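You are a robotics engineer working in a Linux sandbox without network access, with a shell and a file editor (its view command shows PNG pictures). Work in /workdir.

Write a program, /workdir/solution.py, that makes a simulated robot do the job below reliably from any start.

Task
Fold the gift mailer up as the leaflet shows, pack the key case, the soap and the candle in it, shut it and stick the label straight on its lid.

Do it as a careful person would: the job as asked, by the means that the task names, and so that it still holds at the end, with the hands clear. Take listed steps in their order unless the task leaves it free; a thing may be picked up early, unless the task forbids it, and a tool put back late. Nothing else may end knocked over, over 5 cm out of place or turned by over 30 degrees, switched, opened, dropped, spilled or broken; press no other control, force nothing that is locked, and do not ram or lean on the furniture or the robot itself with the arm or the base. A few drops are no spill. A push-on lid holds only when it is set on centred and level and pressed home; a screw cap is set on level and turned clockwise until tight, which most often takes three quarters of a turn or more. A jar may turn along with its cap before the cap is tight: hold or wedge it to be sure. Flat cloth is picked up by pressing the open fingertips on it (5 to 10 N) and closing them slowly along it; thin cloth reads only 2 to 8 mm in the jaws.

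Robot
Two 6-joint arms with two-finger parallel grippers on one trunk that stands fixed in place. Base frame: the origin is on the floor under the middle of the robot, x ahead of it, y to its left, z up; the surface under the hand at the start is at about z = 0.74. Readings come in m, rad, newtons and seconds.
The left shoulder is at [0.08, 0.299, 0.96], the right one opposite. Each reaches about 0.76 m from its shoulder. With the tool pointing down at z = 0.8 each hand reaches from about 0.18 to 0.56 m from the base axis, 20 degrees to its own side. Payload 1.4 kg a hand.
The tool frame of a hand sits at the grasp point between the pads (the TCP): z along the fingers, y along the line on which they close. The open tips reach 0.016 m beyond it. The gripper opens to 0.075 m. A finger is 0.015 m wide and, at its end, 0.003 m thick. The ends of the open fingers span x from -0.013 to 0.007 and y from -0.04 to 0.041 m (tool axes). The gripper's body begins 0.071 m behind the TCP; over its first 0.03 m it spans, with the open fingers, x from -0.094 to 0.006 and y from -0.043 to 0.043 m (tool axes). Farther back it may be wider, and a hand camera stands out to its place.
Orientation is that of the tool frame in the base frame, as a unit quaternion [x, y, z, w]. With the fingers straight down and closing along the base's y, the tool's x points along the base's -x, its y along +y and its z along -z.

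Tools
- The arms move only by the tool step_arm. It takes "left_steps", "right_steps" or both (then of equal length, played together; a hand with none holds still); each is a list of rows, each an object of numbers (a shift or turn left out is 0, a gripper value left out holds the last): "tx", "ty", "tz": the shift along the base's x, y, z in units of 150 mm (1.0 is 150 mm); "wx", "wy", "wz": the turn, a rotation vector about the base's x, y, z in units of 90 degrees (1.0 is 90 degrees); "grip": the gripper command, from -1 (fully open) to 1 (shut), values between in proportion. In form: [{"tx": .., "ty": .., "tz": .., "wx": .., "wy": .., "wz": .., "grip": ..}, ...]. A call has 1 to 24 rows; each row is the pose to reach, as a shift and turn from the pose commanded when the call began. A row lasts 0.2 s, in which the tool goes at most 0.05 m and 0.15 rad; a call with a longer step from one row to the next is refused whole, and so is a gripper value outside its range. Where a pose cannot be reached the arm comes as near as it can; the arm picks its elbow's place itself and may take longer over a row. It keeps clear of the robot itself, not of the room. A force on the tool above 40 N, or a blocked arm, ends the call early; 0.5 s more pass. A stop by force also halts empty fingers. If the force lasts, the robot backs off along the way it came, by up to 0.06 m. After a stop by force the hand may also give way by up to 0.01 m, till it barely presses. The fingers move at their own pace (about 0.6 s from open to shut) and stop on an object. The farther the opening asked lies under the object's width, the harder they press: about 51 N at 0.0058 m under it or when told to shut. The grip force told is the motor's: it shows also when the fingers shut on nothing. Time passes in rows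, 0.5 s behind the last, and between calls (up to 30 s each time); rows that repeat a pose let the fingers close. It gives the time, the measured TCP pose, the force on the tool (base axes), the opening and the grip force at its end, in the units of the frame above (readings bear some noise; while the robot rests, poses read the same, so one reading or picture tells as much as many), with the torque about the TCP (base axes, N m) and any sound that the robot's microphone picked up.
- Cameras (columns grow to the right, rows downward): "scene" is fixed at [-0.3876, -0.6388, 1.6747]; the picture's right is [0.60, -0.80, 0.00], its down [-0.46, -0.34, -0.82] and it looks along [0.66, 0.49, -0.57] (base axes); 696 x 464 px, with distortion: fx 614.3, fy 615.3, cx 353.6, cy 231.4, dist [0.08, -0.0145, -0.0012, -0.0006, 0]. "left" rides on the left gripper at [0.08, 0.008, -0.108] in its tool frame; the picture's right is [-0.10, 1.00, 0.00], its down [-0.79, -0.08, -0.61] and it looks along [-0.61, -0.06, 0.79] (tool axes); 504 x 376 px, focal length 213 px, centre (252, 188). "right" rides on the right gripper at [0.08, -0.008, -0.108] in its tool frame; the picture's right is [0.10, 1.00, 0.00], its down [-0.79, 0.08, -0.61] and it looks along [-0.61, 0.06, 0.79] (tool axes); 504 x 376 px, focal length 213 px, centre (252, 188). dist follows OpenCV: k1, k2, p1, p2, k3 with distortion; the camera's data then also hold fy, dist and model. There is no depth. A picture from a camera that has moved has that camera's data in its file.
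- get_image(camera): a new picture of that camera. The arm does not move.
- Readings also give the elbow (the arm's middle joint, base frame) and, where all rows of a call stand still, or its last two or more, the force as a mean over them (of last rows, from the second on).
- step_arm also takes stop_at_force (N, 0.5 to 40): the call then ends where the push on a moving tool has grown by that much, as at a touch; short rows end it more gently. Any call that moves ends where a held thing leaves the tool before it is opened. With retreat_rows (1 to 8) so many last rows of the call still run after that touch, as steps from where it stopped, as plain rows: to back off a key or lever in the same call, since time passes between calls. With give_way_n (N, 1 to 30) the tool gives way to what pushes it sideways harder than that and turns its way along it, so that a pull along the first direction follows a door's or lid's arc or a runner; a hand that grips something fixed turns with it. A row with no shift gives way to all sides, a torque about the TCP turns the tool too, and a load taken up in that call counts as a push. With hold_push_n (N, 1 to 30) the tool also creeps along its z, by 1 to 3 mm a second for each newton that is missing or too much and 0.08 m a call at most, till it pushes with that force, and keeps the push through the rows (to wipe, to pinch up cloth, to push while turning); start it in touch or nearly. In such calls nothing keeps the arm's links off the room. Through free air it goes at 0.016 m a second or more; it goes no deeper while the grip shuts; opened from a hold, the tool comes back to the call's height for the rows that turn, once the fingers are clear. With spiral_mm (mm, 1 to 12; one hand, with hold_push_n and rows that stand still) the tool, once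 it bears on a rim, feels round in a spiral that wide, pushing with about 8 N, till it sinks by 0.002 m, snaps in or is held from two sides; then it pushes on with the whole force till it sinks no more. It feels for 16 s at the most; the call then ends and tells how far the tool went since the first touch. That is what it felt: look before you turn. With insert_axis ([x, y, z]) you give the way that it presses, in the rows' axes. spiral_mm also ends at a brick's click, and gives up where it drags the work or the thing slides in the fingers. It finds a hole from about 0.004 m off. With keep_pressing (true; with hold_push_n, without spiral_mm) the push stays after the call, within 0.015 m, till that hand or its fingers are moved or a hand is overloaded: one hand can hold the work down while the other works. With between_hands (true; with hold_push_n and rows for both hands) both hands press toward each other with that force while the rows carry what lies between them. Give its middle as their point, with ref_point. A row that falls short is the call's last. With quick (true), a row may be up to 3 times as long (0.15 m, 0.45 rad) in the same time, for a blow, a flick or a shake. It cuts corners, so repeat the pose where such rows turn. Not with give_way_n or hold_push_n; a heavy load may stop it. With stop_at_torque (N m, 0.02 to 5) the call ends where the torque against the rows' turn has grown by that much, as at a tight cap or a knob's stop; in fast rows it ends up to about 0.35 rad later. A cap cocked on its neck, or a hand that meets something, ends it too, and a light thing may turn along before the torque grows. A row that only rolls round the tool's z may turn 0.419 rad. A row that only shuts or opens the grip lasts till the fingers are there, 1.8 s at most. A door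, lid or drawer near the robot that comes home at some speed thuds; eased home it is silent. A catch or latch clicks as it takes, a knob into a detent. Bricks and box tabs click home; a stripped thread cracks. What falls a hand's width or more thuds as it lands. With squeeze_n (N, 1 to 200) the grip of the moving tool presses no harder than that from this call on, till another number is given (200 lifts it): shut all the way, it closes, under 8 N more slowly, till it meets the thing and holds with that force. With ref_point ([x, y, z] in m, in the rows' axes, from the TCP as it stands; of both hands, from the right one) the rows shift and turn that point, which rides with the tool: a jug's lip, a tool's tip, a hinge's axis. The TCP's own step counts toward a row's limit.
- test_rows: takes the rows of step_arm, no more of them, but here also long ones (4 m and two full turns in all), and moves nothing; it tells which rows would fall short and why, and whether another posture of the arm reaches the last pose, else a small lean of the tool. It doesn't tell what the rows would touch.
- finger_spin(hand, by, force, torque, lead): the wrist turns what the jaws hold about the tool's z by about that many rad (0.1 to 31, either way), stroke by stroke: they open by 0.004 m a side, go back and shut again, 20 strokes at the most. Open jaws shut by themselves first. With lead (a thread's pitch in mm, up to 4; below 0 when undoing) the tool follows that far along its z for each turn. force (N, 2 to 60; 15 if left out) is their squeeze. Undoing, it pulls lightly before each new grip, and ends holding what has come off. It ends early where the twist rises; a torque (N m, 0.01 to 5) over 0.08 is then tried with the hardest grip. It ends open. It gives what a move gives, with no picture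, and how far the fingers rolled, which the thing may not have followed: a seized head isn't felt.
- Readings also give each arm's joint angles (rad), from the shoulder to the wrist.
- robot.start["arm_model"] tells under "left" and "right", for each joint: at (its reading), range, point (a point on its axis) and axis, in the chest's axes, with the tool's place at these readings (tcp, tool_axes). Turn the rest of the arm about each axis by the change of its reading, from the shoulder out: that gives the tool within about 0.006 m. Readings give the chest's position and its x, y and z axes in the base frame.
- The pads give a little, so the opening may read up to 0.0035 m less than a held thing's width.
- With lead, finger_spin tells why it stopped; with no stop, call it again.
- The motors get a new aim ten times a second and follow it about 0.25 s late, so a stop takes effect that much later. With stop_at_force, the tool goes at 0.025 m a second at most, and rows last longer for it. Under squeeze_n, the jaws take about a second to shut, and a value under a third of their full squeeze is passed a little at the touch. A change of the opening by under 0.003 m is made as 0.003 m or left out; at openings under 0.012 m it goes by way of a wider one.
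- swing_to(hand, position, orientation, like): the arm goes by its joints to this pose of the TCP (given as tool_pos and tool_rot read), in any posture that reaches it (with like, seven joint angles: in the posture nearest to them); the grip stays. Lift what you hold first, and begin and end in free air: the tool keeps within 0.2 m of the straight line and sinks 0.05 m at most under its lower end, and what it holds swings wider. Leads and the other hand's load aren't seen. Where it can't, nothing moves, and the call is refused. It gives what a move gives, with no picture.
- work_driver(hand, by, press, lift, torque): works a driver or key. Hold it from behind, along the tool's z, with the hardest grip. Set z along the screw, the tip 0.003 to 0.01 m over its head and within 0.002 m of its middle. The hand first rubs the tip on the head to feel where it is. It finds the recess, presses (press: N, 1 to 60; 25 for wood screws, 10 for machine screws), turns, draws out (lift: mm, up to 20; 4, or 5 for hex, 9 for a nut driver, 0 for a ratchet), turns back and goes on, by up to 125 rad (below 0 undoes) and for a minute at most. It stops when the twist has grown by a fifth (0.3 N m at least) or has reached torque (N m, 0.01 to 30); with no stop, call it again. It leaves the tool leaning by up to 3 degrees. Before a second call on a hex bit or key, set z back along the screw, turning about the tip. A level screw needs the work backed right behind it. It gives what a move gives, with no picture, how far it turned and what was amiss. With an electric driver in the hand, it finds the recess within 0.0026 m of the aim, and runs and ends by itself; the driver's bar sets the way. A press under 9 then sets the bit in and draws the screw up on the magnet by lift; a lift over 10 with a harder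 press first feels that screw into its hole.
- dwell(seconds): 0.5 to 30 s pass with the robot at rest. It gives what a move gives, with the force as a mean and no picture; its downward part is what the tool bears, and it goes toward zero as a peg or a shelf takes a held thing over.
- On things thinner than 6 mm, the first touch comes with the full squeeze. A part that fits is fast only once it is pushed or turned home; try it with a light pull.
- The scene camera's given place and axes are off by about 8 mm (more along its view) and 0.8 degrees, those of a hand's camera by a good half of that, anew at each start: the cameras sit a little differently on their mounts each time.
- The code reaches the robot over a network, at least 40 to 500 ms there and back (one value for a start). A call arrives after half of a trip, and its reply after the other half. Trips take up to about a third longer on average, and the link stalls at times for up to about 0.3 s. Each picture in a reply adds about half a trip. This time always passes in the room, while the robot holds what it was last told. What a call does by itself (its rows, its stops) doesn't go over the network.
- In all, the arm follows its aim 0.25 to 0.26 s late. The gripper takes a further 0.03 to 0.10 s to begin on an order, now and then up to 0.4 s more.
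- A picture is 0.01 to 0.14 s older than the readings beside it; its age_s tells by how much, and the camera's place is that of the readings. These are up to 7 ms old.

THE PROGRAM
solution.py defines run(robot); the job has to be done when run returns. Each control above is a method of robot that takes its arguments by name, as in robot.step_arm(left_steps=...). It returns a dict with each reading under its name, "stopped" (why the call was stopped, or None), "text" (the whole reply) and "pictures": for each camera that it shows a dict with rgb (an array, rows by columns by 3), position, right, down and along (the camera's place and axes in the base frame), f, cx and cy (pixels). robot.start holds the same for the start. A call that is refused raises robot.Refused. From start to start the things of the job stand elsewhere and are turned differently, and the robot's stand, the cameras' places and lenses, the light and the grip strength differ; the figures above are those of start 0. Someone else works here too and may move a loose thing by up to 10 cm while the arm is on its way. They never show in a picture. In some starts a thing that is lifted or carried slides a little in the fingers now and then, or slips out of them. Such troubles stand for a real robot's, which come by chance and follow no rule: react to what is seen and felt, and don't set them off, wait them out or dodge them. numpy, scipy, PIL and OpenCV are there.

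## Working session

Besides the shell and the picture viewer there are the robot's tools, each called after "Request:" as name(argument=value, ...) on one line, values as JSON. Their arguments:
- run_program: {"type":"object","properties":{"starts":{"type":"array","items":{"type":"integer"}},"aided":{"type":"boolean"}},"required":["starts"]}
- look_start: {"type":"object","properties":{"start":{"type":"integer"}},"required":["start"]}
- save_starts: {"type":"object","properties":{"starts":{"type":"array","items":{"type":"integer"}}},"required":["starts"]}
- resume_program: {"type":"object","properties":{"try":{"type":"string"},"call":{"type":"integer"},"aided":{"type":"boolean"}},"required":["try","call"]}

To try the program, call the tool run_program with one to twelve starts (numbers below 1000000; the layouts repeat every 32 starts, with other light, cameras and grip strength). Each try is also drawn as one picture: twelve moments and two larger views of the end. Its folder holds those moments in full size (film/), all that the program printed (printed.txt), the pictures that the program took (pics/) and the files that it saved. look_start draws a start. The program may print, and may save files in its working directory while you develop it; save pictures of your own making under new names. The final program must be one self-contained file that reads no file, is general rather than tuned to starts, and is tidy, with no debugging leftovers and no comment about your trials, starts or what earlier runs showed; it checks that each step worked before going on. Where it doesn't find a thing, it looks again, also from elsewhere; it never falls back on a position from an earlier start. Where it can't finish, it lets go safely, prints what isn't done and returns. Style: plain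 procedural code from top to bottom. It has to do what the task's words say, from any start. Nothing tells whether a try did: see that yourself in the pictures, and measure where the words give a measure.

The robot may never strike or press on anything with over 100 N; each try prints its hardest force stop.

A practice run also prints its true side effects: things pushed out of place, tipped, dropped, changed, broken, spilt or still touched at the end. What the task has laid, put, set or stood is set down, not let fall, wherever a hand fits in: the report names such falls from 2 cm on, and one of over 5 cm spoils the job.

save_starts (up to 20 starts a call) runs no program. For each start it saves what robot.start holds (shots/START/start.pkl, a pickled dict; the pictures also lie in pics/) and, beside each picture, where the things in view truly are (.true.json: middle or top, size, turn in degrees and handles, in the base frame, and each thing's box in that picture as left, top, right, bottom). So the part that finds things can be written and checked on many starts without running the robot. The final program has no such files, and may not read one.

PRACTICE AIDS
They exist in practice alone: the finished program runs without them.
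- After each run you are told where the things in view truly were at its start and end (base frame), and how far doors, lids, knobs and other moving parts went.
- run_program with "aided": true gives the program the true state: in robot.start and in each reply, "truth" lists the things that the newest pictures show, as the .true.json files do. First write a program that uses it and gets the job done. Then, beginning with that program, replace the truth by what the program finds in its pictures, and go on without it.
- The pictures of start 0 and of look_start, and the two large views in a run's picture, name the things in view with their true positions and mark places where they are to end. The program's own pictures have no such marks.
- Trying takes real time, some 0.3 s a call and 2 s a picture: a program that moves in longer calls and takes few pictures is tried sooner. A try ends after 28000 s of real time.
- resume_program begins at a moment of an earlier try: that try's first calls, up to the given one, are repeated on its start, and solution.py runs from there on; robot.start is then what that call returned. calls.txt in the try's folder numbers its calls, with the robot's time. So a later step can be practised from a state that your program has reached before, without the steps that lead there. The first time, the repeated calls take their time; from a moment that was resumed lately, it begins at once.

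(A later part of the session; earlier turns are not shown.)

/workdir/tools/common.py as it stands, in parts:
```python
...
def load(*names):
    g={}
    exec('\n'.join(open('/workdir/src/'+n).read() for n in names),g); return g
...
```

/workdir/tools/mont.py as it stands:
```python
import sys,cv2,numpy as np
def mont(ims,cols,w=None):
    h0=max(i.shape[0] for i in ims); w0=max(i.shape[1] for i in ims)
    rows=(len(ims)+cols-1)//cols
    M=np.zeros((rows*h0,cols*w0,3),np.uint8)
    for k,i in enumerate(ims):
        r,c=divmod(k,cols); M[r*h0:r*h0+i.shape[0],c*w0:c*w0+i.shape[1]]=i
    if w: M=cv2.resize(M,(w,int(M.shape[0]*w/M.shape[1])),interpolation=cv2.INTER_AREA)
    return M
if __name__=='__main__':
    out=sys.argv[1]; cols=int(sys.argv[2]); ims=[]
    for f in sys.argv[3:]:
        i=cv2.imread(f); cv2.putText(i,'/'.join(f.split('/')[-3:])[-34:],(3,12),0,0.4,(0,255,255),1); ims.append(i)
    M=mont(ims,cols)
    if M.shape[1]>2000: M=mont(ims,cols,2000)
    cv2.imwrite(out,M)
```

Request:
run_program(starts=[192,193,194,195,196,197,198,199,200,201,202,203])

```text
start 192: the program ran to its end; ended at 730 s after 431 calls; force stops 0; side effects: none; picture: runs/069_start192/film.png
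truly, at the start (base frame, m): gift mailer middle [0.321, 0.067, 0.741], turned -92.0 degrees; key case middle [0.398, 0.435, 0.748], turned -178.0 degrees; gift mailer inside top [0.325, 0.067, 0.743], turned -92.0 degrees; soap middle [0.473, 0.303, 0.748], turned -167.0 degrees; candle middle [0.578, 0.404, 0.749], turned -177.0 degrees; label middle [0.5, -0.338, 0.815], turned -56.0 degrees; gift mailer right front ear middle [0.231, -0.037, 0.741], turned to -0.0 degrees (shut 90.0, open 0.0); gift mailer right outer wall middle [0.315, -0.056, 0.741], turned to -0.0 degrees (shut 90.0, open 0.0); gift mailer front wall middle [0.235, 0.071, 0.741], turned to -0.0 degrees (shut 90.0, open 0.0); gift mailer right wall top middle [0.314, -0.094, 0.741], turned to -0.0 degrees (shut 90.0, open 0.0); gift mailer left inner wall middle [0.329, 0.265, 0.741], turned to -0.0 degrees (shut 90.0, open 0.0); gift mailer left wall top middle [0.328, 0.228, 0.741], turned to -0.0 degrees (shut 90.0, open 0.0); gift mailer right back ear middle [0.4, -0.044, 0.741], turned to 0.0 degrees (shut 90.0, open 0.0); gift mailer right inner wall middle [0.312, -0.13, 0.741], turned to -0.0 degrees (shut 90.0, open 0.0); gift mailer left outer wall middle [0.326, 0.19, 0.741], turned to -0.0 degrees (shut 90.0, open 0.0); gift mailer back wall middle [0.407, 0.063, 0.741], turned to -0.0 degrees (shut 90.0, open 0.0)
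truly, at the end (base frame, m): label middle [0.45, 0.044, 0.81], turned -61.0 degrees; gift mailer left wall top middle [0.398, 0.137, 0.81], turned to 92.0 degrees (shut 90.0, open 0.0); label feeder middle [0.532, -0.316, 0.777], turned -56.0 degrees; gift mailer left outer wall middle [0.397, 0.14, 0.776], turned to 89.6 degrees (shut 90.0, open 0.0); gift mailer left inner wall middle [0.4, 0.133, 0.777], turned to 87.4 degrees (shut 90.0, open 0.0); cream table lamp middle [0.46, -0.75, 0.777], turned -90.0 degrees
truly, parts that move: gift mailer right front ear turns from 90 (shut) to 0 (open) degrees: -0 at the start, -0 to 172 on the way, 89.5 at the end; gift mailer right outer wall turns from 90 (shut) to 0 (open) degrees: -0 at the start, -1.3 to 90.5 on the way, 89.6 at the end; gift mailer front wall turns from 90 (shut) to 0 (open) degrees: -0 at the start, -3.4 to 89.8 on the way, 89.3 at the end; gift mailer right wall top turns from 90 (shut) to 0 (open) degrees: -0 at the start, -0 to 98.9 on the way, 91.4 at the end; gift mailer left inner wall turns from 90 (shut) to 0 (open) degrees: -0 at the start, -2.4 to 108.4 on the way, 87.4 at the end; gift mailer left wall top turns from 90 (shut) to 0 (open) degrees: -0 at the start, -2.2 to 96 on the way, 92 at the end; gift mailer right back ear turns from 90 (shut) to 0 (open) degrees: 0 at the start, -18 to 172 on the way, 90 at the end; gift mailer right inner wall turns from 90 (shut) to 0 (open) degrees: -0 at the start, -0 to 109.6 on the way, 88 at the end
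The mailer is folded, packed, shut and labelled.

start 193: the program ran to its end; ended at 924 s after 514 calls; force stops 0; side effects: none; picture: runs/069_start193/film.png
truly, at the start (base frame, m): gift mailer middle [0.476, 0.043, 0.741], turned 119.0 degrees; key case middle [0.288, 0.488, 0.748], turned -33.0 degrees; gift mailer inside top [0.472, 0.041, 0.743], turned 119.0 degrees; soap middle [0.304, 0.351, 0.748], turned -180.0 degrees; candle middle [0.408, 0.374, 0.749], turned -90.0 degrees; label middle [0.293, -0.325, 0.815], turned -112.0 degrees; label feeder middle [0.328, -0.34, 0.777], turned -112.0 degrees; gift mailer right inner wall middle [0.381, 0.217, 0.741], turned to -0.0 degrees (shut 90.0, open 0.0); gift mailer right wall top middle [0.399, 0.184, 0.741], turned to -0.0 degrees (shut 90.0, open 0.0); gift mailer right outer wall middle [0.417, 0.151, 0.741], turned to -0.0 degrees (shut 90.0, open 0.0); gift mailer right back ear middle [0.35, 0.097, 0.741], turned to 0.0 degrees (shut 90.0, open 0.0); gift mailer right lid wing middle [0.278, 0.052, 0.741], turned to 0.0 degrees (shut 90.0, open 0.0); gift mailer right front ear middle [0.499, 0.178, 0.741], turned to -0.0 degrees (shut 90.0, open 0.0); gift mailer back wall middle [0.4, 0.002, 0.741], turned to -0.0 degrees (shut 90.0, open 0.0); gift mailer left lid wing middle [0.375, -0.128, 0.741], turned to 0.0 degrees (shut 90.0, open 0.0); gift mailer lid middle [0.326, -0.038, 0.741], turned to -0.0 degrees (shut 90.0, open 0.0)
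truly, at the end (base frame, m): label middle [0.448, 0.037, 0.81], turned -68.0 degrees; label feeder middle [0.328, -0.34, 0.777], turned -112.0 degrees; cream table lamp middle [0.41, -0.75, 0.777], turned -90.0 degrees; gift mailer left wall top middle [0.411, 0.141, 0.81], turned to 92.1 degrees (shut 90.0, open 0.0); gift mailer left outer wall middle [0.409, 0.144, 0.776], turned to 89.6 degrees (shut 90.0, open 0.0)
truly, parts that move: gift mailer right inner wall turns from 90 (shut) to 0 (open) degrees: -0 at the start, -0 to 106.9 on the way, 86.9 at the end; gift mailer right wall top turns from 90 (shut) to 0 (open) degrees: -0 at the start, -0.1 to 99 on the way, 92.5 at the end; gift mailer right outer wall turns from 90 (shut) to 0 (open) degrees: -0 at the start, -1.4 to 90.5 on the way, 89.6 at the end; gift mailer right back ear turns from 90 (shut) to 0 (open) degrees: 0 at the start, -18.2 to 169.7 on the way, 89.8 at the end; gift mailer right lid wing turns from 90 (shut) to 0 (open) degrees: 0 at the start, -0.1 to 172 on the way, 103.1 at the end; gift mailer right front ear turns from 90 (shut) to 0 (open) degrees: -0 at the start, -0 to 172 on the way, 89.9 at the end; gift mailer back wall turns from 90 (shut) to 0 (open) degrees: -0 at the start, -0 to 96.8 on the way, 91.1 at the end; gift mailer left lid wing turns from 90 (shut) to 0 (open) degrees: 0 at the start, -0.2 to 172 on the way, 102.5 at the end
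The mailer is folded, packed, shut and labelled.

start 194: the program ran to its end; ended at 791 s after 470 calls; force stops 0; side effects: none; picture: runs/069_start194/film.png
truly, at the start (base frame, m): gift mailer middle [0.467, -0.006, 0.741], turned -172.0 degrees; key case middle [0.645, 0.223, 0.748], turned 25.0 degrees; gift mailer inside top [0.468, -0.01, 0.743], turned -172.0 degrees; soap middle [0.367, 0.237, 0.748], turned -67.0 degrees; candle middle [0.548, 0.293, 0.749], turned 170.0 degrees; label middle [0.562, -0.402, 0.815], turned -117.0 degrees; gift mailer right back ear middle [0.373, -0.104, 0.741], turned to 0.0 degrees (shut 90.0, open 0.0); gift mailer right wall top middle [0.308, -0.028, 0.741], turned to -0.0 degrees (shut 90.0, open 0.0); gift mailer right outer wall middle [0.346, -0.023, 0.741], turned to -0.0 degrees (shut 90.0, open 0.0); gift mailer right inner wall middle [0.272, -0.033, 0.741], turned to -0.0 degrees (shut 90.0, open 0.0); gift mailer right lid wing middle [0.39, -0.188, 0.741], turned to 0.0 degrees (shut 90.0, open 0.0); gift mailer right front ear middle [0.349, 0.063, 0.741], turned to -0.0 degrees (shut 90.0, open 0.0); gift mailer back wall middle [0.48, -0.091, 0.741], turned to -0.0 degrees (shut 90.0, open 0.0); gift mailer lid middle [0.491, -0.174, 0.741], turned to -0.0 degrees (shut 90.0, open 0.0); gift mailer front wall middle [0.455, 0.079, 0.741], turned to 0.0 degrees (shut 90.0, open 0.0); gift mailer tuck flap middle [0.503, -0.254, 0.741], turned to -0.0 degrees (shut 90.0, open 0.0)
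truly, at the end (base frame, m): label middle [0.433, 0.046, 0.81], turned -61.0 degrees; gift mailer left wall top middle [0.38, 0.138, 0.81], turned to 92.1 degrees (shut 90.0, open 0.0); gift mailer left outer wall middle [0.378, 0.14, 0.776], turned to 89.6 degrees (shut 90.0, open 0.0); gift mailer left inner wall middle [0.382, 0.134, 0.777], turned to 87.3 degrees (shut 90.0, open 0.0); label feeder middle [0.595, -0.42, 0.777], turned -117.0 degrees
truly, parts that move: gift mailer right back ear turns from 90 (shut) to 0 (open) degrees: 0 at the start, -24.9 to 164.6 on the way, 89.7 at the end; gift mailer right wall top turns from 90 (shut) to 0 (open) degrees: -0 at the start, -0 to 99 on the way, 92.6 at the end; gift mailer right outer wall turns from 90 (shut) to 0 (open) degrees: -0 at the start, -1.4 to 90.5 on the way, 89.6 at the end; gift mailer right inner wall turns from 90 (shut) to 0 (open) degrees: -0 at the start, -0 to 105.4 on the way, 86.8 at the end; gift mailer right lid wing turns from 90 (shut) to 0 (open) degrees: 0 at the start, 0 to 172 on the way, 103.1 at the end; gift mailer right front ear turns from 90 (shut) to 0 (open) degrees: -0 at the start, -0 to 172 on the way, 89.5 at the end; gift mailer back wall turns from 90 (shut) to 0 (open) degrees: -0 at the start, -0 to 96.9 on the way, 91.1 at the end; gift mailer lid turns from 90 (shut) to 0 (open) degrees: -0 at the start, -9.6 to 91.5 on the way, 91.5 at the end
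The mailer is folded, packed, shut and labelled.

start 195: the program ran to its end; ended at 721 s after 427 calls; force stops 0; side effects: none; picture: runs/069_start195/film.png
truly, at the start (base frame, m): gift mailer middle [0.372, -0.022, 0.741], turned -97.0 degrees; key case middle [0.589, 0.3, 0.748], turned -3.0 degrees; gift mailer inside top [0.376, -0.023, 0.743], turned -97.0 degrees; soap middle [0.569, 0.208, 0.748], turned 38.0 degrees; candle middle [0.601, 0.418, 0.749], turned 88.0 degrees; label middle [0.491, -0.403, 0.815], turned -60.0 degrees; gift mailer front wall middle [0.287, -0.011, 0.741], turned to -0.0 degrees (shut 90.0, open 0.0); gift mailer right front ear middle [0.275, -0.118, 0.741], turned to -0.0 degrees (shut 90.0, open 0.0); gift mailer right outer wall middle [0.357, -0.144, 0.741], turned to -0.0 degrees (shut 90.0, open 0.0); gift mailer left front ear middle [0.302, 0.095, 0.741], turned to -0.0 degrees (shut 90.0, open 0.0); gift mailer right wall top middle [0.352, -0.182, 0.741], turned to -0.0 degrees (shut 90.0, open 0.0); gift mailer right inner wall middle [0.347, -0.218, 0.741], turned to -0.0 degrees (shut 90.0, open 0.0); gift mailer back wall middle [0.458, -0.033, 0.741], turned to -0.0 degrees (shut 90.0, open 0.0); gift mailer left outer wall middle [0.388, 0.1, 0.741], turned to -0.0 degrees (shut 90.0, open 0.0); gift mailer right back ear middle [0.442, -0.14, 0.741], turned to 0.0 degrees (shut 90.0, open 0.0); gift mailer left wall top middle [0.393, 0.137, 0.741], turned to -0.0 degrees (shut 90.0, open 0.0)
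truly, at the end (base frame, m): label middle [0.446, 0.049, 0.81], turned -64.0 degrees; label feeder middle [0.524, -0.384, 0.777], turned -60.0 degrees
truly, parts that move: gift mailer front wall turns from 90 (shut) to 0 (open) degrees: -0 at the start, -4.5 to 89.7 on the way, 89.3 at the end; gift mailer right front ear turns from 90 (shut) to 0 (open) degrees: -0 at the start, -0 to 172 on the way, 89.5 at the end; gift mailer right outer wall turns from 90 (shut) to 0 (open) degrees: -0 at the start, -1.5 to 90.5 on the way, 89.6 at the end; gift mailer left front ear turns from 90 (shut) to 0 (open) degrees: -0 at the start, -0 to 172 on the way, 89.5 at the end; gift mailer right wall top turns from 90 (shut) to 0 (open) degrees: -0 at the start, -0 to 99.1 on the way, 91.8 at the end; gift mailer right inner wall turns from 90 (shut) to 0 (open) degrees: -0 at the start, -0 to 109.8 on the way, 87.6 at the end; gift mailer back wall turns from 90 (shut) to 0 (open) degrees: -0 at the start, -0 to 97.3 on the way, 91.1 at the end; gift mailer left outer wall turns from 90 (shut) to 0 (open) degrees: -0 at the start, -3.1 to 90.6 on the way, 89.6 at the end
The mailer is folded, packed, shut and labelled.

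start 196: the program ran to its end; ended at 852 s after 423 calls; force stops 0; side effects: none; picture: runs/069_start196/film.png
truly, at the start (base frame, m): gift mailer middle [0.378, 0.09, 0.741], turned -72.0 degrees; key case middle [0.446, 0.409, 0.748], turned 5.0 degrees; gift mailer inside top [0.382, 0.091, 0.743], turned -72.0 degrees; soap middle [0.615, 0.397, 0.748], turned 32.0 degrees; candle middle [0.33, 0.457, 0.749], turned 157.0 degrees; label middle [0.498, -0.233, 0.815], turned -118.0 degrees; gift mailer right front ear middle [0.331, -0.039, 0.741], turned to -0.0 degrees (shut 90.0, open 0.0); gift mailer front wall middle [0.296, 0.063, 0.741], turned to 0.0 degrees (shut 90.0, open 0.0); gift mailer right outer wall middle [0.416, -0.027, 0.741], turned to -0.0 degrees (shut 90.0, open 0.0); gift mailer right wall top middle [0.428, -0.063, 0.741], turned to -0.0 degrees (shut 90.0, open 0.0); gift mailer left front ear middle [0.264, 0.166, 0.741], turned to -0.0 degrees (shut 90.0, open 0.0); gift mailer left inner wall middle [0.316, 0.278, 0.741], turned to -0.0 degrees (shut 90.0, open 0.0); gift mailer right inner wall middle [0.439, -0.098, 0.741], turned to -0.0 degrees (shut 90.0, open 0.0); gift mailer left wall top middle [0.328, 0.242, 0.741], turned to -0.0 degrees (shut 90.0, open 0.0); gift mailer left outer wall middle [0.34, 0.206, 0.741], turned to -0.0 degrees (shut 90.0, open 0.0); gift mailer right back ear middle [0.492, 0.013, 0.741], turned to 0.0 degrees (shut 90.0, open 0.0)
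truly, at the end (base frame, m): label middle [0.45, 0.117, 0.81], turned -62.0 degrees; gift mailer left outer wall middle [0.395, 0.213, 0.776], turned to 89.6 degrees (shut 90.0, open 0.0); cream table lamp middle [0.46, -0.7, 0.777], turned -90.0 degrees; gift mailer lid middle [0.439, 0.136, 0.808], turned to 91.5 degrees (shut 90.0, open 0.0); label feeder middle [0.531, -0.251, 0.777], turned -118.0 degrees; gift mailer front wall middle [0.394, 0.11, 0.776], turned to 89.3 degrees (shut 90.0, open 0.0); gift mailer tuck flap middle [0.397, 0.111, 0.775], turned to 88.1 degrees (shut 90.0, open 0.0); gift mailer back wall middle [0.483, 0.161, 0.776], turned to 91.1 degrees (shut 90.0, open 0.0)
truly, parts that move: gift mailer right front ear turns from 90 (shut) to 0 (open) degrees: -0 at the start, -0 to 170.7 on the way, 90 at the end; gift mailer front wall turns from 90 (shut) to 0 (open) degrees: 0 at the start, -3.9 to 89.6 on the way, 89.3 at the end; gift mailer right outer wall turns from 90 (shut) to 0 (open) degrees: -0 at the start, -1.4 to 90.5 on the way, 89.6 at the end; gift mailer right wall top turns from 90 (shut) to 0 (open) degrees: -0 at the start, -0.1 to 99 on the way, 91.8 at the end; gift mailer left front ear turns from 90 (shut) to 0 (open) degrees: -0 at the start, -0 to 172 on the way, 89.6 at the end; gift mailer left inner wall turns from 90 (shut) to 0 (open) degrees: -0 at the start, -2.2 to 109.7 on the way, 87.9 at the end; gift mailer right inner wall turns from 90 (shut) to 0 (open) degrees: -0 at the start, -0 to 107.7 on the way, 87.6 at the end; gift mailer left wall top turns from 90 (shut) to 0 (open) degrees: -0 at the start, -2 to 98.7 on the way, 91.5 at the end
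The mailer is folded, packed, shut and labelled.

start 197: the program ran to its end; ended at 811 s after 491 calls; force stops 0; side effects: none; picture: runs/069_start197/film.png
truly, at the start (base frame, m): gift mailer middle [0.414, -0.116, 0.741], turned -89.0 degrees; key case middle [0.344, 0.245, 0.748], turned 83.0 degrees; gift mailer inside top [0.418, -0.116, 0.743], turned -89.0 degrees; soap middle [0.564, 0.192, 0.748], turned -46.0 degrees; candle middle [0.441, 0.399, 0.749], turned 160.0 degrees; label middle [0.502, -0.415, 0.815], turned -96.0 degrees; gift mailer left inner wall middle [0.412, 0.082, 0.741], turned to -0.0 degrees (shut 90.0, open 0.0); gift mailer left wall top middle [0.412, 0.045, 0.741], turned to -0.0 degrees (shut 90.0, open 0.0); gift mailer left outer wall middle [0.412, 0.007, 0.741], turned to -0.0 degrees (shut 90.0, open 0.0); gift mailer left front ear middle [0.328, -0.009, 0.741], turned to -0.0 degrees (shut 90.0, open 0.0); gift mailer right inner wall middle [0.416, -0.314, 0.741], turned to -0.0 degrees (shut 90.0, open 0.0); gift mailer right wall top middle [0.416, -0.277, 0.741], turned to -0.0 degrees (shut 90.0, open 0.0); gift mailer left back ear middle [0.497, -0.007, 0.741], turned to 0.0 degrees (shut 90.0, open 0.0); gift mailer right front ear middle [0.331, -0.225, 0.741], turned to -0.0 degrees (shut 90.0, open 0.0); label feeder middle [0.54, -0.419, 0.777], turned -96.0 degrees; gift mailer right outer wall middle [0.415, -0.239, 0.741], turned to -0.0 degrees (shut 90.0, open 0.0)
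truly, at the end (base frame, m): label middle [0.459, 0.038, 0.81], turned -67.0 degrees; label feeder middle [0.54, -0.419, 0.777], turned -96.0 degrees; gift mailer left outer wall middle [0.412, 0.138, 0.776], turned to 89.6 degrees (shut 90.0, open 0.0)
truly, parts that move: gift mailer left inner wall turns from 90 (shut) to 0 (open) degrees: -0 at the start, -2.2 to 109.9 on the way, 89.1 at the end; gift mailer left wall top turns from 90 (shut) to 0 (open) degrees: -0 at the start, -2.1 to 98.9 on the way, 90.3 at the end; gift mailer left outer wall turns from 90 (shut) to 0 (open) degrees: -0 at the start, -1.3 to 90.5 on the way, 89.6 at the end; gift mailer left front ear turns from 90 (shut) to 0 (open) degrees: -0 at the start, -0.9 to 172 on the way, 89.4 at the end; gift mailer right inner wall turns from 90 (shut) to 0 (open) degrees: -0 at the start, -0 to 110.7 on the way, 87.5 at the end; gift mailer right wall top turns from 90 (shut) to 0 (open) degrees: -0 at the start, -0 to 97.8 on the way, 91.9 at the end; gift mailer left back ear turns from 90 (shut) to 0 (open) degrees: 0 at the start, -54.3 to 172 on the way, 89.5 at the end; gift mailer right front ear turns from 90 (shut) to 0 (open) degrees: -0 at the start, -0 to 172 on the way, 89.5 at the end
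The mailer is folded, packed, shut and labelled.

start 198: the program ran to its end; ended at 986 s after 478 calls; force stops 0; side effects: none; picture: runs/069_start198/film.png
truly, at the start (base frame, m): gift mailer middle [0.352, 0.099, 0.741], turned -125.0 degrees; key case middle [0.255, 0.297, 0.748], turned 90.0 degrees; gift mailer inside top [0.355, 0.097, 0.743], turned -125.0 degrees; soap middle [0.598, 0.379, 0.748], turned -8.0 degrees; candle middle [0.323, 0.426, 0.749], turned -84.0 degrees; label middle [0.284, -0.25, 0.815], turned -116.0 degrees; label feeder middle [0.318, -0.267, 0.777], turned -116.0 degrees; gift mailer left front ear middle [0.344, 0.236, 0.741], turned to -0.0 degrees (shut 90.0, open 0.0); gift mailer front wall middle [0.282, 0.148, 0.741], turned to 0.0 degrees (shut 90.0, open 0.0); gift mailer left outer wall middle [0.422, 0.2, 0.741], turned to -0.0 degrees (shut 90.0, open 0.0); gift mailer left wall top middle [0.444, 0.231, 0.741], turned to -0.0 degrees (shut 90.0, open 0.0); gift mailer left inner wall middle [0.465, 0.262, 0.741], turned to -0.0 degrees (shut 90.0, open 0.0); gift mailer right front ear middle [0.221, 0.058, 0.741], turned to -0.0 degrees (shut 90.0, open 0.0); gift mailer left back ear middle [0.483, 0.14, 0.741], turned to 0.0 degrees (shut 90.0, open 0.0); gift mailer back wall middle [0.423, 0.05, 0.741], turned to -0.0 degrees (shut 90.0, open 0.0); cream table lamp middle [0.41, -0.7, 0.777], turned -90.0 degrees
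truly, at the end (base frame, m): label middle [0.455, 0.1, 0.81], turned -64.0 degrees; label feeder middle [0.318, -0.267, 0.777], turned -116.0 degrees; gift mailer left wall top middle [0.406, 0.195, 0.81], turned to 91.2 degrees (shut 90.0, open 0.0); cream table lamp middle [0.41, -0.7, 0.777], turned -90.0 degrees; gift mailer left outer wall middle [0.404, 0.198, 0.776], turned to 89.6 degrees (shut 90.0, open 0.0); gift mailer left inner wall middle [0.407, 0.192, 0.777], turned to 88.2 degrees (shut 90.0, open 0.0); gift mailer lid middle [0.444, 0.119, 0.808], turned to 91.5 degrees (shut 90.0, open 0.0); gift mailer front wall middle [0.397, 0.096, 0.776], turned to 89.3 degrees (shut 90.0, open 0.0); gift mailer tuck flap middle [0.4, 0.097, 0.775], turned to 88.1 degrees (shut 90.0, open 0.0)
truly, parts that move: gift mailer left front ear turns from 90 (shut) to 0 (open) degrees: -0 at the start, -0 to 172 on the way, 89.8 at the end; gift mailer front wall turns from 90 (shut) to 0 (open) degrees: 0 at the start, -3.8 to 89.6 on the way, 89.3 at the end; gift mailer left outer wall turns from 90 (shut) to 0 (open) degrees: -0 at the start, -1.3 to 90.7 on the way, 89.6 at the end; gift mailer left wall top turns from 90 (shut) to 0 (open) degrees: -0 at the start, -1.9 to 98.6 on the way, 91.2 at the end; gift mailer left inner wall turns from 90 (shut) to 0 (open) degrees: -0 at the start, -2 to 110.5 on the way, 88.2 at the end; gift mailer right front ear turns from 90 (shut) to 0 (open) degrees: -0 at the start, -0 to 172 on the way, 89.7 at the end; gift mailer left back ear turns from 90 (shut) to 0 (open) degrees: 0 at the start, -45.6 to 172 on the way, 89.7 at the end; gift mailer back wall turns from 90 (shut) to 0 (open) degrees: -0 at the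 start, -0 to 96.5 on the way, 91.1 at the end
The mailer is folded, packed, shut and labelled.

start 199: the program ran to its end; ended at 718 s after 419 calls; force stops 0; side effects: none; picture: runs/069_start199/film.png
truly, at the start (base frame, m): gift mailer middle [0.425, 0.04, 0.741], turned -83.0 degrees; key case middle [0.408, 0.523, 0.748], turned -42.0 degrees; gift mailer inside top [0.429, 0.04, 0.743], turned -83.0 degrees; soap middle [0.423, 0.375, 0.748], turned 59.0 degrees; candle middle [0.671, 0.258, 0.749], turned 16.0 degrees; label middle [0.389, -0.262, 0.815], turned -114.0 degrees; label feeder middle [0.424, -0.278, 0.777], turned -114.0 degrees; gift mailer left inner wall middle [0.401, 0.236, 0.741], turned to -0.0 degrees (shut 90.0, open 0.0); gift mailer left wall top middle [0.405, 0.199, 0.741], turned to -0.0 degrees (shut 90.0, open 0.0); gift mailer left outer wall middle [0.41, 0.162, 0.741], turned to -0.0 degrees (shut 90.0, open 0.0); gift mailer left front ear middle [0.328, 0.136, 0.741], turned to -0.0 degrees (shut 90.0, open 0.0); gift mailer left back ear middle [0.496, 0.157, 0.741], turned to 0.0 degrees (shut 90.0, open 0.0); gift mailer right inner wall middle [0.449, -0.157, 0.741], turned to -0.0 degrees (shut 90.0, open 0.0); gift mailer front wall middle [0.34, 0.029, 0.741], turned to 0.0 degrees (shut 90.0, open 0.0); gift mailer right wall top middle [0.444, -0.12, 0.741], turned to -0.0 degrees (shut 90.0, open 0.0); gift mailer left lid wing middle [0.581, 0.162, 0.741], turned to 0.0 degrees (shut 90.0, open 0.0)
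truly, at the end (base frame, m): label middle [0.463, 0.079, 0.81], turned -69.0 degrees; label feeder middle [0.424, -0.278, 0.777], turned -114.0 degrees; gift mailer left wall top middle [0.422, 0.179, 0.81], turned to 92.5 degrees (shut 90.0, open 0.0); gift mailer left outer wall middle [0.42, 0.182, 0.776], turned to 89.6 degrees (shut 90.0, open 0.0); cream table lamp middle [0.51, -0.7, 0.777], turned -90.0 degrees
truly, parts that move: gift mailer left inner wall turns from 90 (shut) to 0 (open) degrees: -0 at the start, -2.4 to 108 on the way, 86.9 at the end; gift mailer left wall top turns from 90 (shut) to 0 (open) degrees: -0 at the start, -2.3 to 98.8 on the way, 92.5 at the end; gift mailer left outer wall turns from 90 (shut) to 0 (open) degrees: -0 at the start, -1.3 to 90.6 on the way, 89.6 at the end; gift mailer left front ear turns from 90 (shut) to 0 (open) degrees: -0 at the start, -0 to 172 on the way, 89.7 at the end; gift mailer left back ear turns from 90 (shut) to 0 (open) degrees: 0 at the start, -49.7 to 172 on the way, 89.4 at the end; gift mailer right inner wall turns from 90 (shut) to 0 (open) degrees: -0 at the start, -0 to 105.4 on the way, 86.5 at the end; gift mailer front wall turns from 90 (shut) to 0 (open) degrees: 0 at the start, -3.6 to 89.6 on the way, 89.3 at the end; gift mailer right wall top turns from 90 (shut) to 0 (open) degrees: -0 at the start, -0 to 99 on the way, 92.9 at the end
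The mailer is folded, packed, shut and labelled.

start 200: the program ran to its end; ended at 954 s after 511 calls; force stops 0; side effects: none; picture: runs/069_start200/film.png
truly, at the start (base frame, m): gift mailer middle [0.481, 0.204, 0.741], turned 95.0 degrees; key case middle [0.345, 0.467, 0.748], turned -170.0 degrees; gift mailer inside top [0.477, 0.203, 0.743], turned 95.0 degrees; soap middle [0.332, 0.374, 0.748], turned 135.0 degrees; candle middle [0.479, 0.528, 0.749], turned -120.0 degrees; label middle [0.429, -0.271, 0.815], turned -112.0 degrees; gift mailer left lid wing middle [0.321, 0.086, 0.741], turned to 0.0 degrees (shut 90.0, open 0.0); gift mailer left back ear middle [0.407, 0.088, 0.741], turned to 0.0 degrees (shut 90.0, open 0.0); gift mailer right lid wing middle [0.302, 0.289, 0.741], turned to 0.0 degrees (shut 90.0, open 0.0); gift mailer tuck flap middle [0.231, 0.18, 0.741], turned to -0.0 degrees (shut 90.0, open 0.0); gift mailer right back ear middle [0.386, 0.303, 0.741], turned to 0.0 degrees (shut 90.0, open 0.0); gift mailer lid middle [0.311, 0.187, 0.741], turned to -0.0 degrees (shut 90.0, open 0.0); gift mailer right inner wall middle [0.462, 0.4, 0.741], turned to -0.0 degrees (shut 90.0, open 0.0); gift mailer right wall top middle [0.465, 0.364, 0.741], turned to -0.0 degrees (shut 90.0, open 0.0); gift mailer right outer wall middle [0.469, 0.326, 0.741], turned to -0.0 degrees (shut 90.0, open 0.0); gift mailer back wall middle [0.395, 0.195, 0.741], turned to -0.0 degrees (shut 90.0, open 0.0)
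truly, at the end (base frame, m): label middle [0.454, 0.075, 0.81], turned -65.0 degrees; label feeder middle [0.464, -0.285, 0.777], turned -112.0 degrees; gift mailer left wall top middle [0.407, 0.17, 0.81], turned to 91.7 degrees (shut 90.0, open 0.0); cream table lamp middle [0.46, -0.7, 0.777], turned -90.0 degrees; gift mailer left outer wall middle [0.406, 0.173, 0.776], turned to 89.6 degrees (shut 90.0, open 0.0); gift mailer left inner wall middle [0.409, 0.167, 0.777], turned to 87.7 degrees (shut 90.0, open 0.0)
truly, parts that move: gift mailer left lid wing turns from 90 (shut) to 0 (open) degrees: 0 at the start, -0.4 to 172 on the way, 102.4 at the end; gift mailer left back ear turns from 90 (shut) to 0 (open) degrees: 0 at the start, -52.2 to 172 on the way, 89.5 at the end; gift mailer right lid wing turns from 90 (shut) to 0 (open) degrees: 0 at the start, 0 to 172 on the way, 103 at the end; gift mailer tuck flap turns from 90 (shut) to 0 (open) degrees: -0 at the start, -0 to 114.6 on the way, 88.1 at the end; gift mailer right back ear turns from 90 (shut) to 0 (open) degrees: 0 at the start, -25.7 to 172 on the way, 89.9 at the end; gift mailer lid turns from 90 (shut) to 0 (open) degrees: -0 at the start, -8.4 to 91.5 on the way, 91.5 at the end; gift mailer right inner wall turns from 90 (shut) to 0 (open) degrees: -0 at the start, -0 to 109.4 on the way, 87.4 at the end; gift mailer right wall top turns from 90 (shut) to 0 (open) degrees: -0 at the start, -0.1 to 98.9 on the way, 92 at the end
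The mailer is folded, packed, shut and labelled.

start 201: the program ran to its end; ended at 774 s after 440 calls; force stops 0; side effects: none; picture: runs/069_start201/film.png
truly, at the start (base frame, m): gift mailer middle [0.353, 0.012, 0.741], turned -91.0 degrees; key case middle [0.653, 0.314, 0.748], turned 112.0 degrees; gift mailer inside top [0.357, 0.012, 0.743], turned -91.0 degrees; soap middle [0.425, 0.365, 0.748], turned 13.0 degrees; candle middle [0.485, 0.252, 0.749], turned -59.0 degrees; label middle [0.29, -0.354, 0.815], turned -105.0 degrees; gift mailer left inner wall middle [0.359, 0.21, 0.741], turned to -0.0 degrees (shut 90.0, open 0.0); gift mailer left wall top middle [0.358, 0.173, 0.741], turned to -0.0 degrees (shut 90.0, open 0.0); gift mailer left outer wall middle [0.357, 0.135, 0.741], turned to -0.0 degrees (shut 90.0, open 0.0); gift mailer right front ear middle [0.266, -0.093, 0.741], turned to -0.0 degrees (shut 90.0, open 0.0); gift mailer front wall middle [0.268, 0.014, 0.741], turned to 0.0 degrees (shut 90.0, open 0.0); gift mailer left front ear middle [0.272, 0.122, 0.741], turned to -0.0 degrees (shut 90.0, open 0.0); gift mailer right outer wall middle [0.35, -0.111, 0.741], turned to -0.0 degrees (shut 90.0, open 0.0); gift mailer left back ear middle [0.441, 0.118, 0.741], turned to 0.0 degrees (shut 90.0, open 0.0); gift mailer right wall top middle [0.349, -0.149, 0.741], turned to -0.0 degrees (shut 90.0, open 0.0); gift mailer right inner wall middle [0.348, -0.186, 0.741], turned to -0.0 degrees (shut 90.0, open 0.0)
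truly, at the end (base frame, m): label middle [0.448, 0.047, 0.81], turned -65.0 degrees; label feeder middle [0.327, -0.364, 0.777], turned -105.0 degrees; gift mailer left wall top middle [0.402, 0.142, 0.81], turned to 91.8 degrees (shut 90.0, open 0.0); gift mailer left outer wall middle [0.401, 0.145, 0.776], turned to 89.6 degrees (shut 90.0, open 0.0)
truly, parts that move: gift mailer left inner wall turns from 90 (shut) to 0 (open) degrees: -0 at the start, -2.7 to 110 on the way, 87.6 at the end; gift mailer left wall top turns from 90 (shut) to 0 (open) degrees: -0 at the start, -2.6 to 98.7 on the way, 91.8 at the end; gift mailer left outer wall turns from 90 (shut) to 0 (open) degrees: -0 at the start, -1.4 to 90.6 on the way, 89.6 at the end; gift mailer right front ear turns from 90 (shut) to 0 (open) degrees: -0 at the start, -0 to 172 on the way, 89.5 at the end; gift mailer front wall turns from 90 (shut) to 0 (open) degrees: 0 at the start, -5 to 89.6 on the way, 89.3 at the end; gift mailer left front ear turns from 90 (shut) to 0 (open) degrees: -0 at the start, -0 to 172 on the way, 89.5 at the end; gift mailer right outer wall turns from 90 (shut) to 0 (open) degrees: -0 at the start, -1.5 to 90.5 on the way, 89.6 at the end; gift mailer left back ear turns from 90 (shut) to 0 (open) degrees: 0 at the start, -44.5 to 172 on the way, 89.4 at the end
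The mailer is folded, packed, shut and labelled.

start 202: the program ran to its end; ended at 789 s after 430 calls; force stops 0; side effects: none; picture: runs/069_start202/film.png
truly, at the start (base frame, m): gift mailer middle [0.361, -0.027, 0.741], turned -71.0 degrees; key case middle [0.428, 0.368, 0.748], turned 158.0 degrees; gift mailer inside top [0.365, -0.026, 0.743], turned -71.0 degrees; soap middle [0.412, 0.246, 0.748], turned 176.0 degrees; candle middle [0.524, 0.257, 0.749], turned 3.0 degrees; label middle [0.453, -0.392, 0.815], turned -102.0 degrees; gift mailer right front ear middle [0.317, -0.157, 0.741], turned to -0.0 degrees (shut 90.0, open 0.0); gift mailer left inner wall middle [0.296, 0.16, 0.741], turned to -0.0 degrees (shut 90.0, open 0.0); gift mailer front wall middle [0.28, -0.055, 0.741], turned to 0.0 degrees (shut 90.0, open 0.0); gift mailer left wall top middle [0.308, 0.125, 0.741], turned to -0.0 degrees (shut 90.0, open 0.0); gift mailer left outer wall middle [0.32, 0.089, 0.741], turned to -0.0 degrees (shut 90.0, open 0.0); gift mailer right outer wall middle [0.402, -0.143, 0.741], turned to -0.0 degrees (shut 90.0, open 0.0); gift mailer left back ear middle [0.405, 0.103, 0.741], turned to 0.0 degrees (shut 90.0, open 0.0); gift mailer right wall top middle [0.415, -0.179, 0.741], turned to -0.0 degrees (shut 90.0, open 0.0); gift mailer left lid wing middle [0.488, 0.126, 0.741], turned to 0.0 degrees (shut 90.0, open 0.0); gift mailer right inner wall middle [0.427, -0.214, 0.741], turned to -0.0 degrees (shut 90.0, open 0.0)
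truly, at the end (base frame, m): label middle [0.441, 0.044, 0.81], turned -65.0 degrees; label feeder middle [0.491, -0.4, 0.777], turned -102.0 degrees; gift mailer left wall top middle [0.398, 0.14, 0.81], turned to 92.4 degrees (shut 90.0, open 0.0); gift mailer left outer wall middle [0.397, 0.143, 0.776], turned to 89.6 degrees (shut 90.0, open 0.0)
truly, parts that move: gift mailer right front ear turns from 90 (shut) to 0 (open) degrees: -0 at the start, -0 to 172 on the way, 90 at the end; gift mailer left inner wall turns from 90 (shut) to 0 (open) degrees: -0 at the start, -2.5 to 110.3 on the way, 86.9 at the end; gift mailer front wall turns from 90 (shut) to 0 (open) degrees: 0 at the start, -6.2 to 89.6 on the way, 89.3 at the end; gift mailer left wall top turns from 90 (shut) to 0 (open) degrees: -0 at the start, -2.3 to 98.9 on the way, 92.4 at the end; gift mailer left outer wall turns from 90 (shut) to 0 (open) degrees: -0 at the start, -1.3 to 90.5 on the way, 89.6 at the end; gift mailer right outer wall turns from 90 (shut) to 0 (open) degrees: -0 at the start, -1.4 to 90.5 on the way, 89.6 at the end; gift mailer left back ear turns from 90 (shut) to 0 (open) degrees: 0 at the start, -65.7 to 172 on the way, 89.9 at the end; gift mailer right wall top turns from 90 (shut) to 0 (open) degrees: -0 at the start, -0 to 98.6 on the way, 92.8 at the end
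The mailer is folded, packed, shut and labelled.

start 203: the program ran to its end; ended at 904 s after 453 calls; force stops 0; side effects: none; picture: runs/069_start203/film.png
truly, at the start (base frame, m): gift mailer middle [0.464, 0.027, 0.741], turned -104.0 degrees; key case middle [0.62, 0.368, 0.748], turned 164.0 degrees; gift mailer inside top [0.468, 0.026, 0.743], turned -104.0 degrees; soap middle [0.405, 0.405, 0.748], turned 95.0 degrees; candle middle [0.484, 0.346, 0.749], turned -18.0 degrees; label middle [0.56, -0.335, 0.815], turned -123.0 degrees; gift mailer right front ear middle [0.357, -0.058, 0.741], turned to -0.0 degrees (shut 90.0, open 0.0); gift mailer right wall top middle [0.426, -0.129, 0.741], turned to -0.0 degrees (shut 90.0, open 0.0); gift mailer right outer wall middle [0.435, -0.092, 0.741], turned to -0.0 degrees (shut 90.0, open 0.0); gift mailer right inner wall middle [0.418, -0.165, 0.741], turned to -0.0 degrees (shut 90.0, open 0.0); gift mailer left front ear middle [0.407, 0.152, 0.741], turned to -0.0 degrees (shut 90.0, open 0.0); gift mailer front wall middle [0.381, 0.047, 0.741], turned to 0.0 degrees (shut 90.0, open 0.0); gift mailer left inner wall middle [0.51, 0.22, 0.741], turned to -0.0 degrees (shut 90.0, open 0.0); gift mailer left wall top middle [0.502, 0.184, 0.741], turned to -0.0 degrees (shut 90.0, open 0.0); gift mailer left outer wall middle [0.493, 0.147, 0.741], turned to -0.0 degrees (shut 90.0, open 0.0); gift mailer right back ear middle [0.521, -0.097, 0.741], turned to 0.0 degrees (shut 90.0, open 0.0)
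truly, at the end (base frame, m): label middle [0.449, 0.043, 0.81], turned -61.0 degrees; label feeder middle [0.592, -0.355, 0.777], turned -123.0 degrees
truly, parts that move: gift mailer right front ear turns from 90 (shut) to 0 (open) degrees: -0 at the start, -0 to 172 on the way, 89.7 at the end; gift mailer right wall top turns from 90 (shut) to 0 (open) degrees: -0 at the start, -0.1 to 99.1 on the way, 92.1 at the end; gift mailer right outer wall turns from 90 (shut) to 0 (open) degrees: -0 at the start, -1.2 to 90.5 on the way, 89.6 at the end; gift mailer right inner wall turns from 90 (shut) to 0 (open) degrees: -0 at the start, -0 to 109.4 on the way, 87.3 at the end; gift mailer left front ear turns from 90 (shut) to 0 (open) degrees: -0 at the start, -0.2 to 172 on the way, 89.8 at the end; gift mailer front wall turns from 90 (shut) to 0 (open) degrees: 0 at the start, -3 to 89.6 on the way, 89.3 at the end; gift mailer left inner wall turns from 90 (shut) to 0 (open) degrees: -0 at the start, -2.9 to 106.9 on the way, 87.5 at the end; gift mailer left wall top turns from 90 (shut) to 0 (open) degrees: -0 at the start, -2.7 to 98.9 on the way, 91.9 at the end
The mailer is folded, packed, shut and labelled.
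```

```bash
cd /workdir; cp solution.py tmp/solution069.py; ls runs/069_start192 runs/069_start192/film; ls runs/069_start192/pics | tail -4; python3 - <<'E'
import cv2,glob,sys
sys.path.insert(0,'tools')
from mont import mont
ims=[]
for d in sorted(glob.glob('runs/069_start*')):
    p=sorted(glob.glob(d+'/pics/*left.png'))[-1]
    im=cv2.imread(p); im=cv2.resize(im[0:300,60:440],None,fx=1,fy=1); cv2.putText(im,d[-3:],(3,16),0,0.6,(0,255,255),2); ims.append(im)
cv2.imwrite('tmp/m.png',mont(ims,4))
E
```

```text
runs/069_start192:
calls.txt
film
film.png
pics
printed.txt
solution.py

runs/069_start192/film:
00_0s.png
01_52s.png
02_89s.png
03_137s.png
04_199s.png
05_267s.png
06_340s.png
07_432s.png
08_495s.png
09_579s.png
10_661s.png
11_730s.png
468_left.json
468_left.png
469_left.json
469_left.png
```

View /workdir/tmp/m.png

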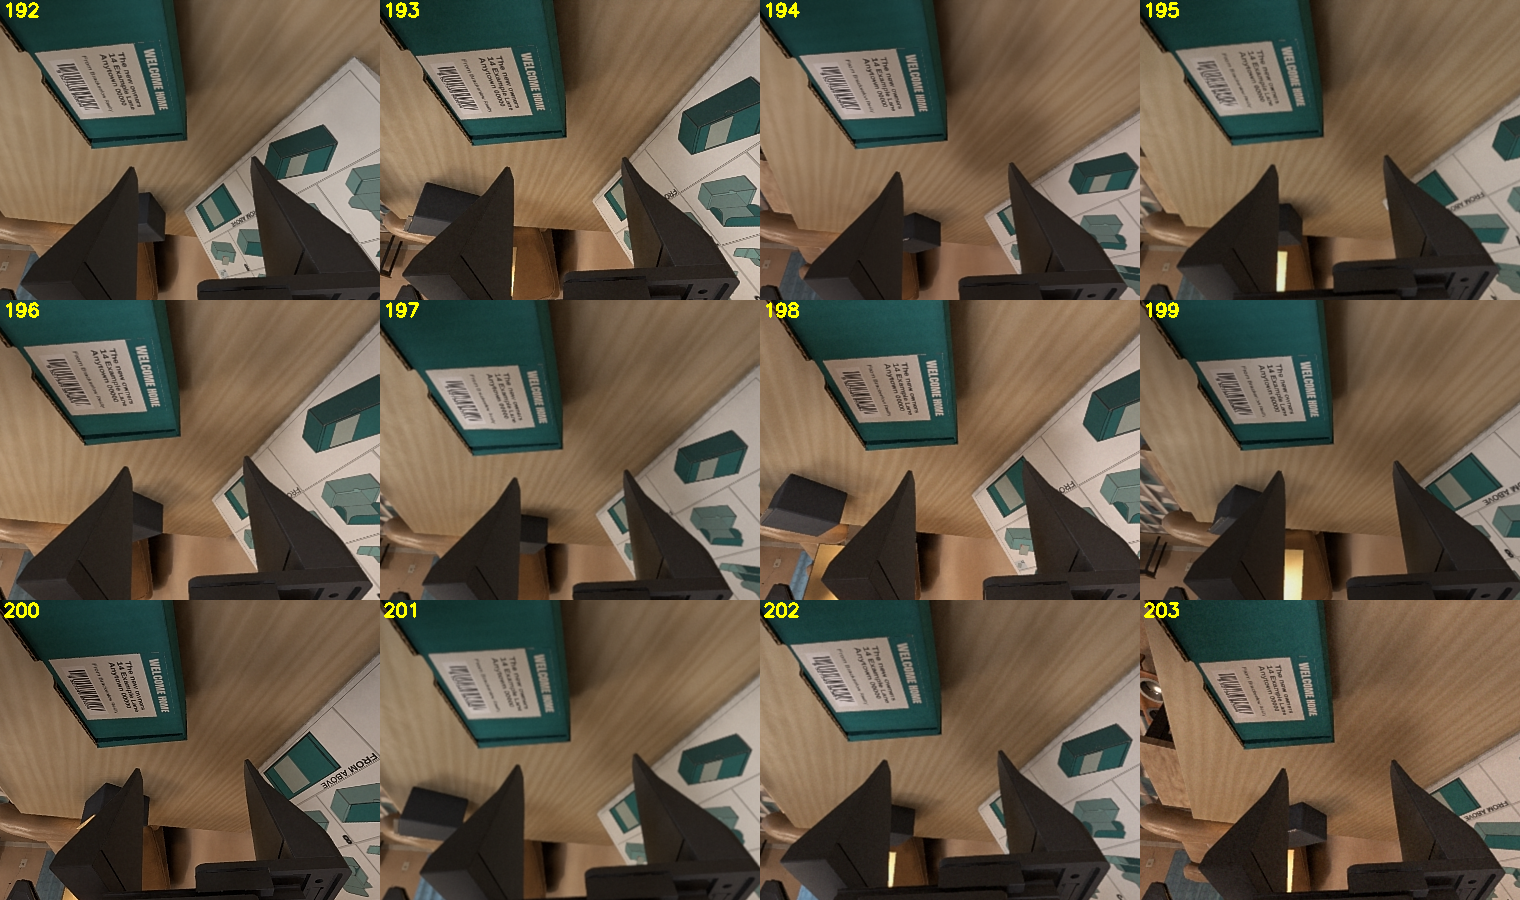

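View /workdir/runs/069_start196/film.png

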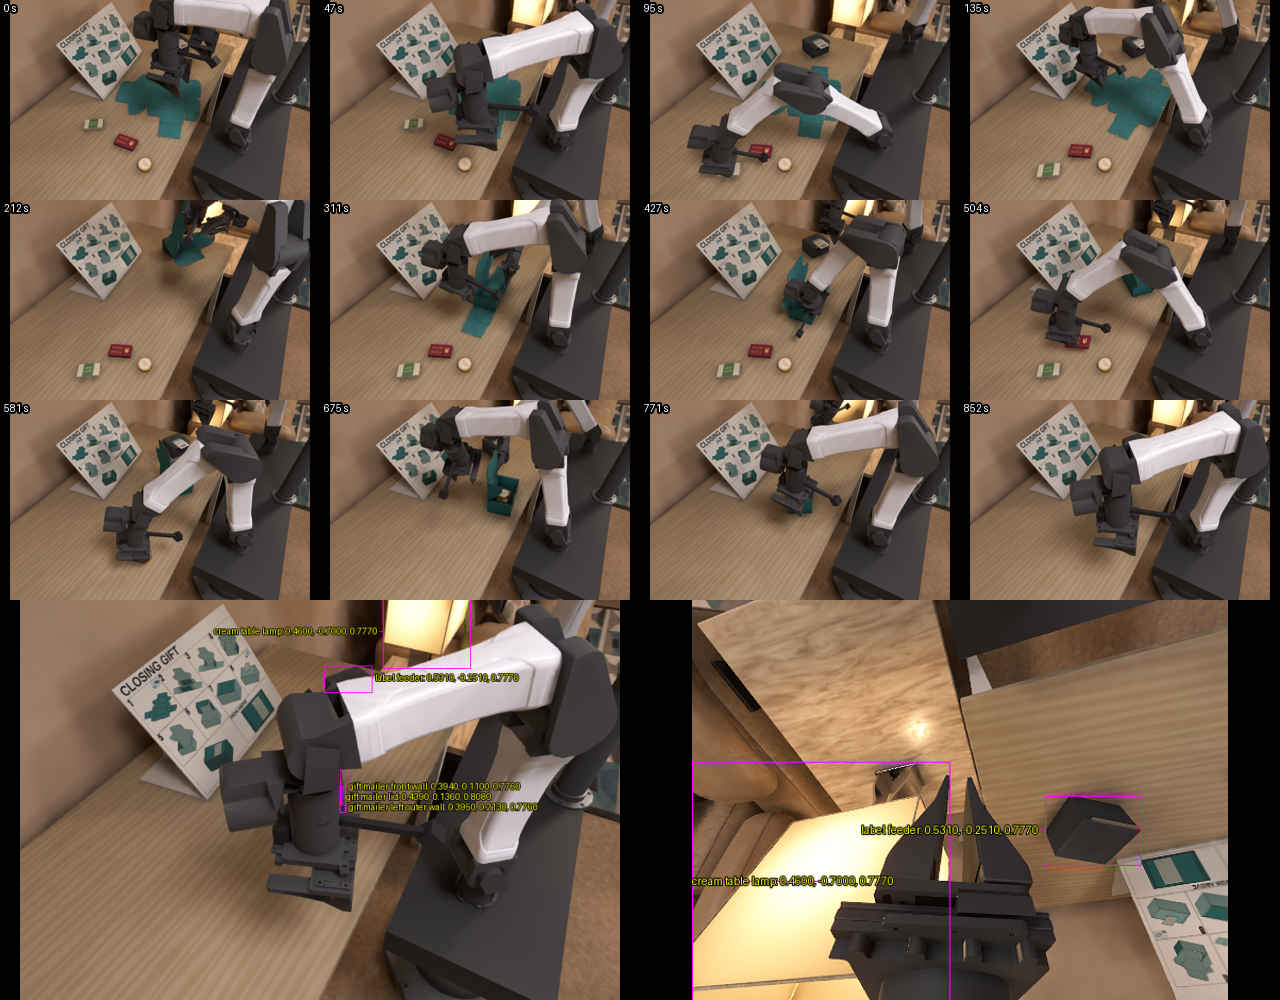

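```bash
cd /workdir; grep -h -o "seen .* end (array([^)]*), [-0-9]*" runs/06[5678]_start*/dbg.txt | tr -s ' ' | sed 's/end (array//' | tr '\n' ';'; echo; head -3 runs/069_start192/calls.txt; python3 - <<'E'
import cv2,glob,sys,json,numpy as np
sys.path.insert(0,'tools')
from mont import mont
ims=[]
for d in sorted(glob.glob('runs/069_start*')):
    # right-camera pictures after the last low left picture over the gifts
    js=sorted(glob.glob(d+'/pics/*.json')); last=0
    for k,j in enumerate(js):
        if j.endswith('left.json'):
            c=json.load(open(j))
            if c['position'][1]>0.38 and c['position'][2]<0.95: last=k
    c=[j for j in js[last:] if j.endswith('right.json')][1]
    im=cv2.convertScaleAbs(cv2.imread(c[:-4]+'png'),alpha=1.5); im=cv2.resize(im[0:300,60:440],None,fx=.8,fy=.8); cv2.putText(im,d[-3:]+' '+c[-14:-5],(3,16),0,0.5,(0,255,255),1); ims.append(im)
cv2.imwrite('tmp/m.png',mont(ims,4))
E
```

```text
seen 1 2 ([-0., 0., -1.]), -1;seen 3 1 ([ 3., 3., -1.]), 0;seen 2 0 ([-0., 3., -1.]), 0;seen 3 2 ([ 5., 2., -2.]), -2;seen 1 2 ([ 2., -0., -1.]), -1;seen 2 1 ([ 1., -0., -0.]), 0;seen 1 1 ([ 1., -2., -1.]), 0;seen 3 2 ([-2., 1., -2.]), 0;seen 1 1 ([-1., 2., -1.]), 0;seen 1 1 ([-1., -1., -1.]), 0;seen 1 1 ([ 0., 1., -2.]), 0;seen 2 2 ([ 4., 7., -1.]), -1;seen 2 2 ([ 2., 5., -2.]), 0;seen 2 1 ([-0., -1., -1.]), 0;seen 1 2 ([ 0., -2., -1.]), 0;seen 0 2 ([-2., -1., -1.]), -1;seen 3 0 ([-1., -3., -2.]), 1;seen 3 1 ([ 2., -1., -2.]), 0;seen 3 2 ([ 5., -0., -2.]), -2;seen 1 2 ([ 2., 2., -1.]), -2;seen 1 2 ([ 5., 3., -1.]), -1;seen 1 3 ([ 1., -1., -1.]), -2;seen 1 1 ([ 1., 3., -2.]), 0;seen 1 2 ([ 2., 2., -1.]), -1;
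1 3.9 s step_arm
2 3.9 s get_image
3 7.4 s step_arm
```

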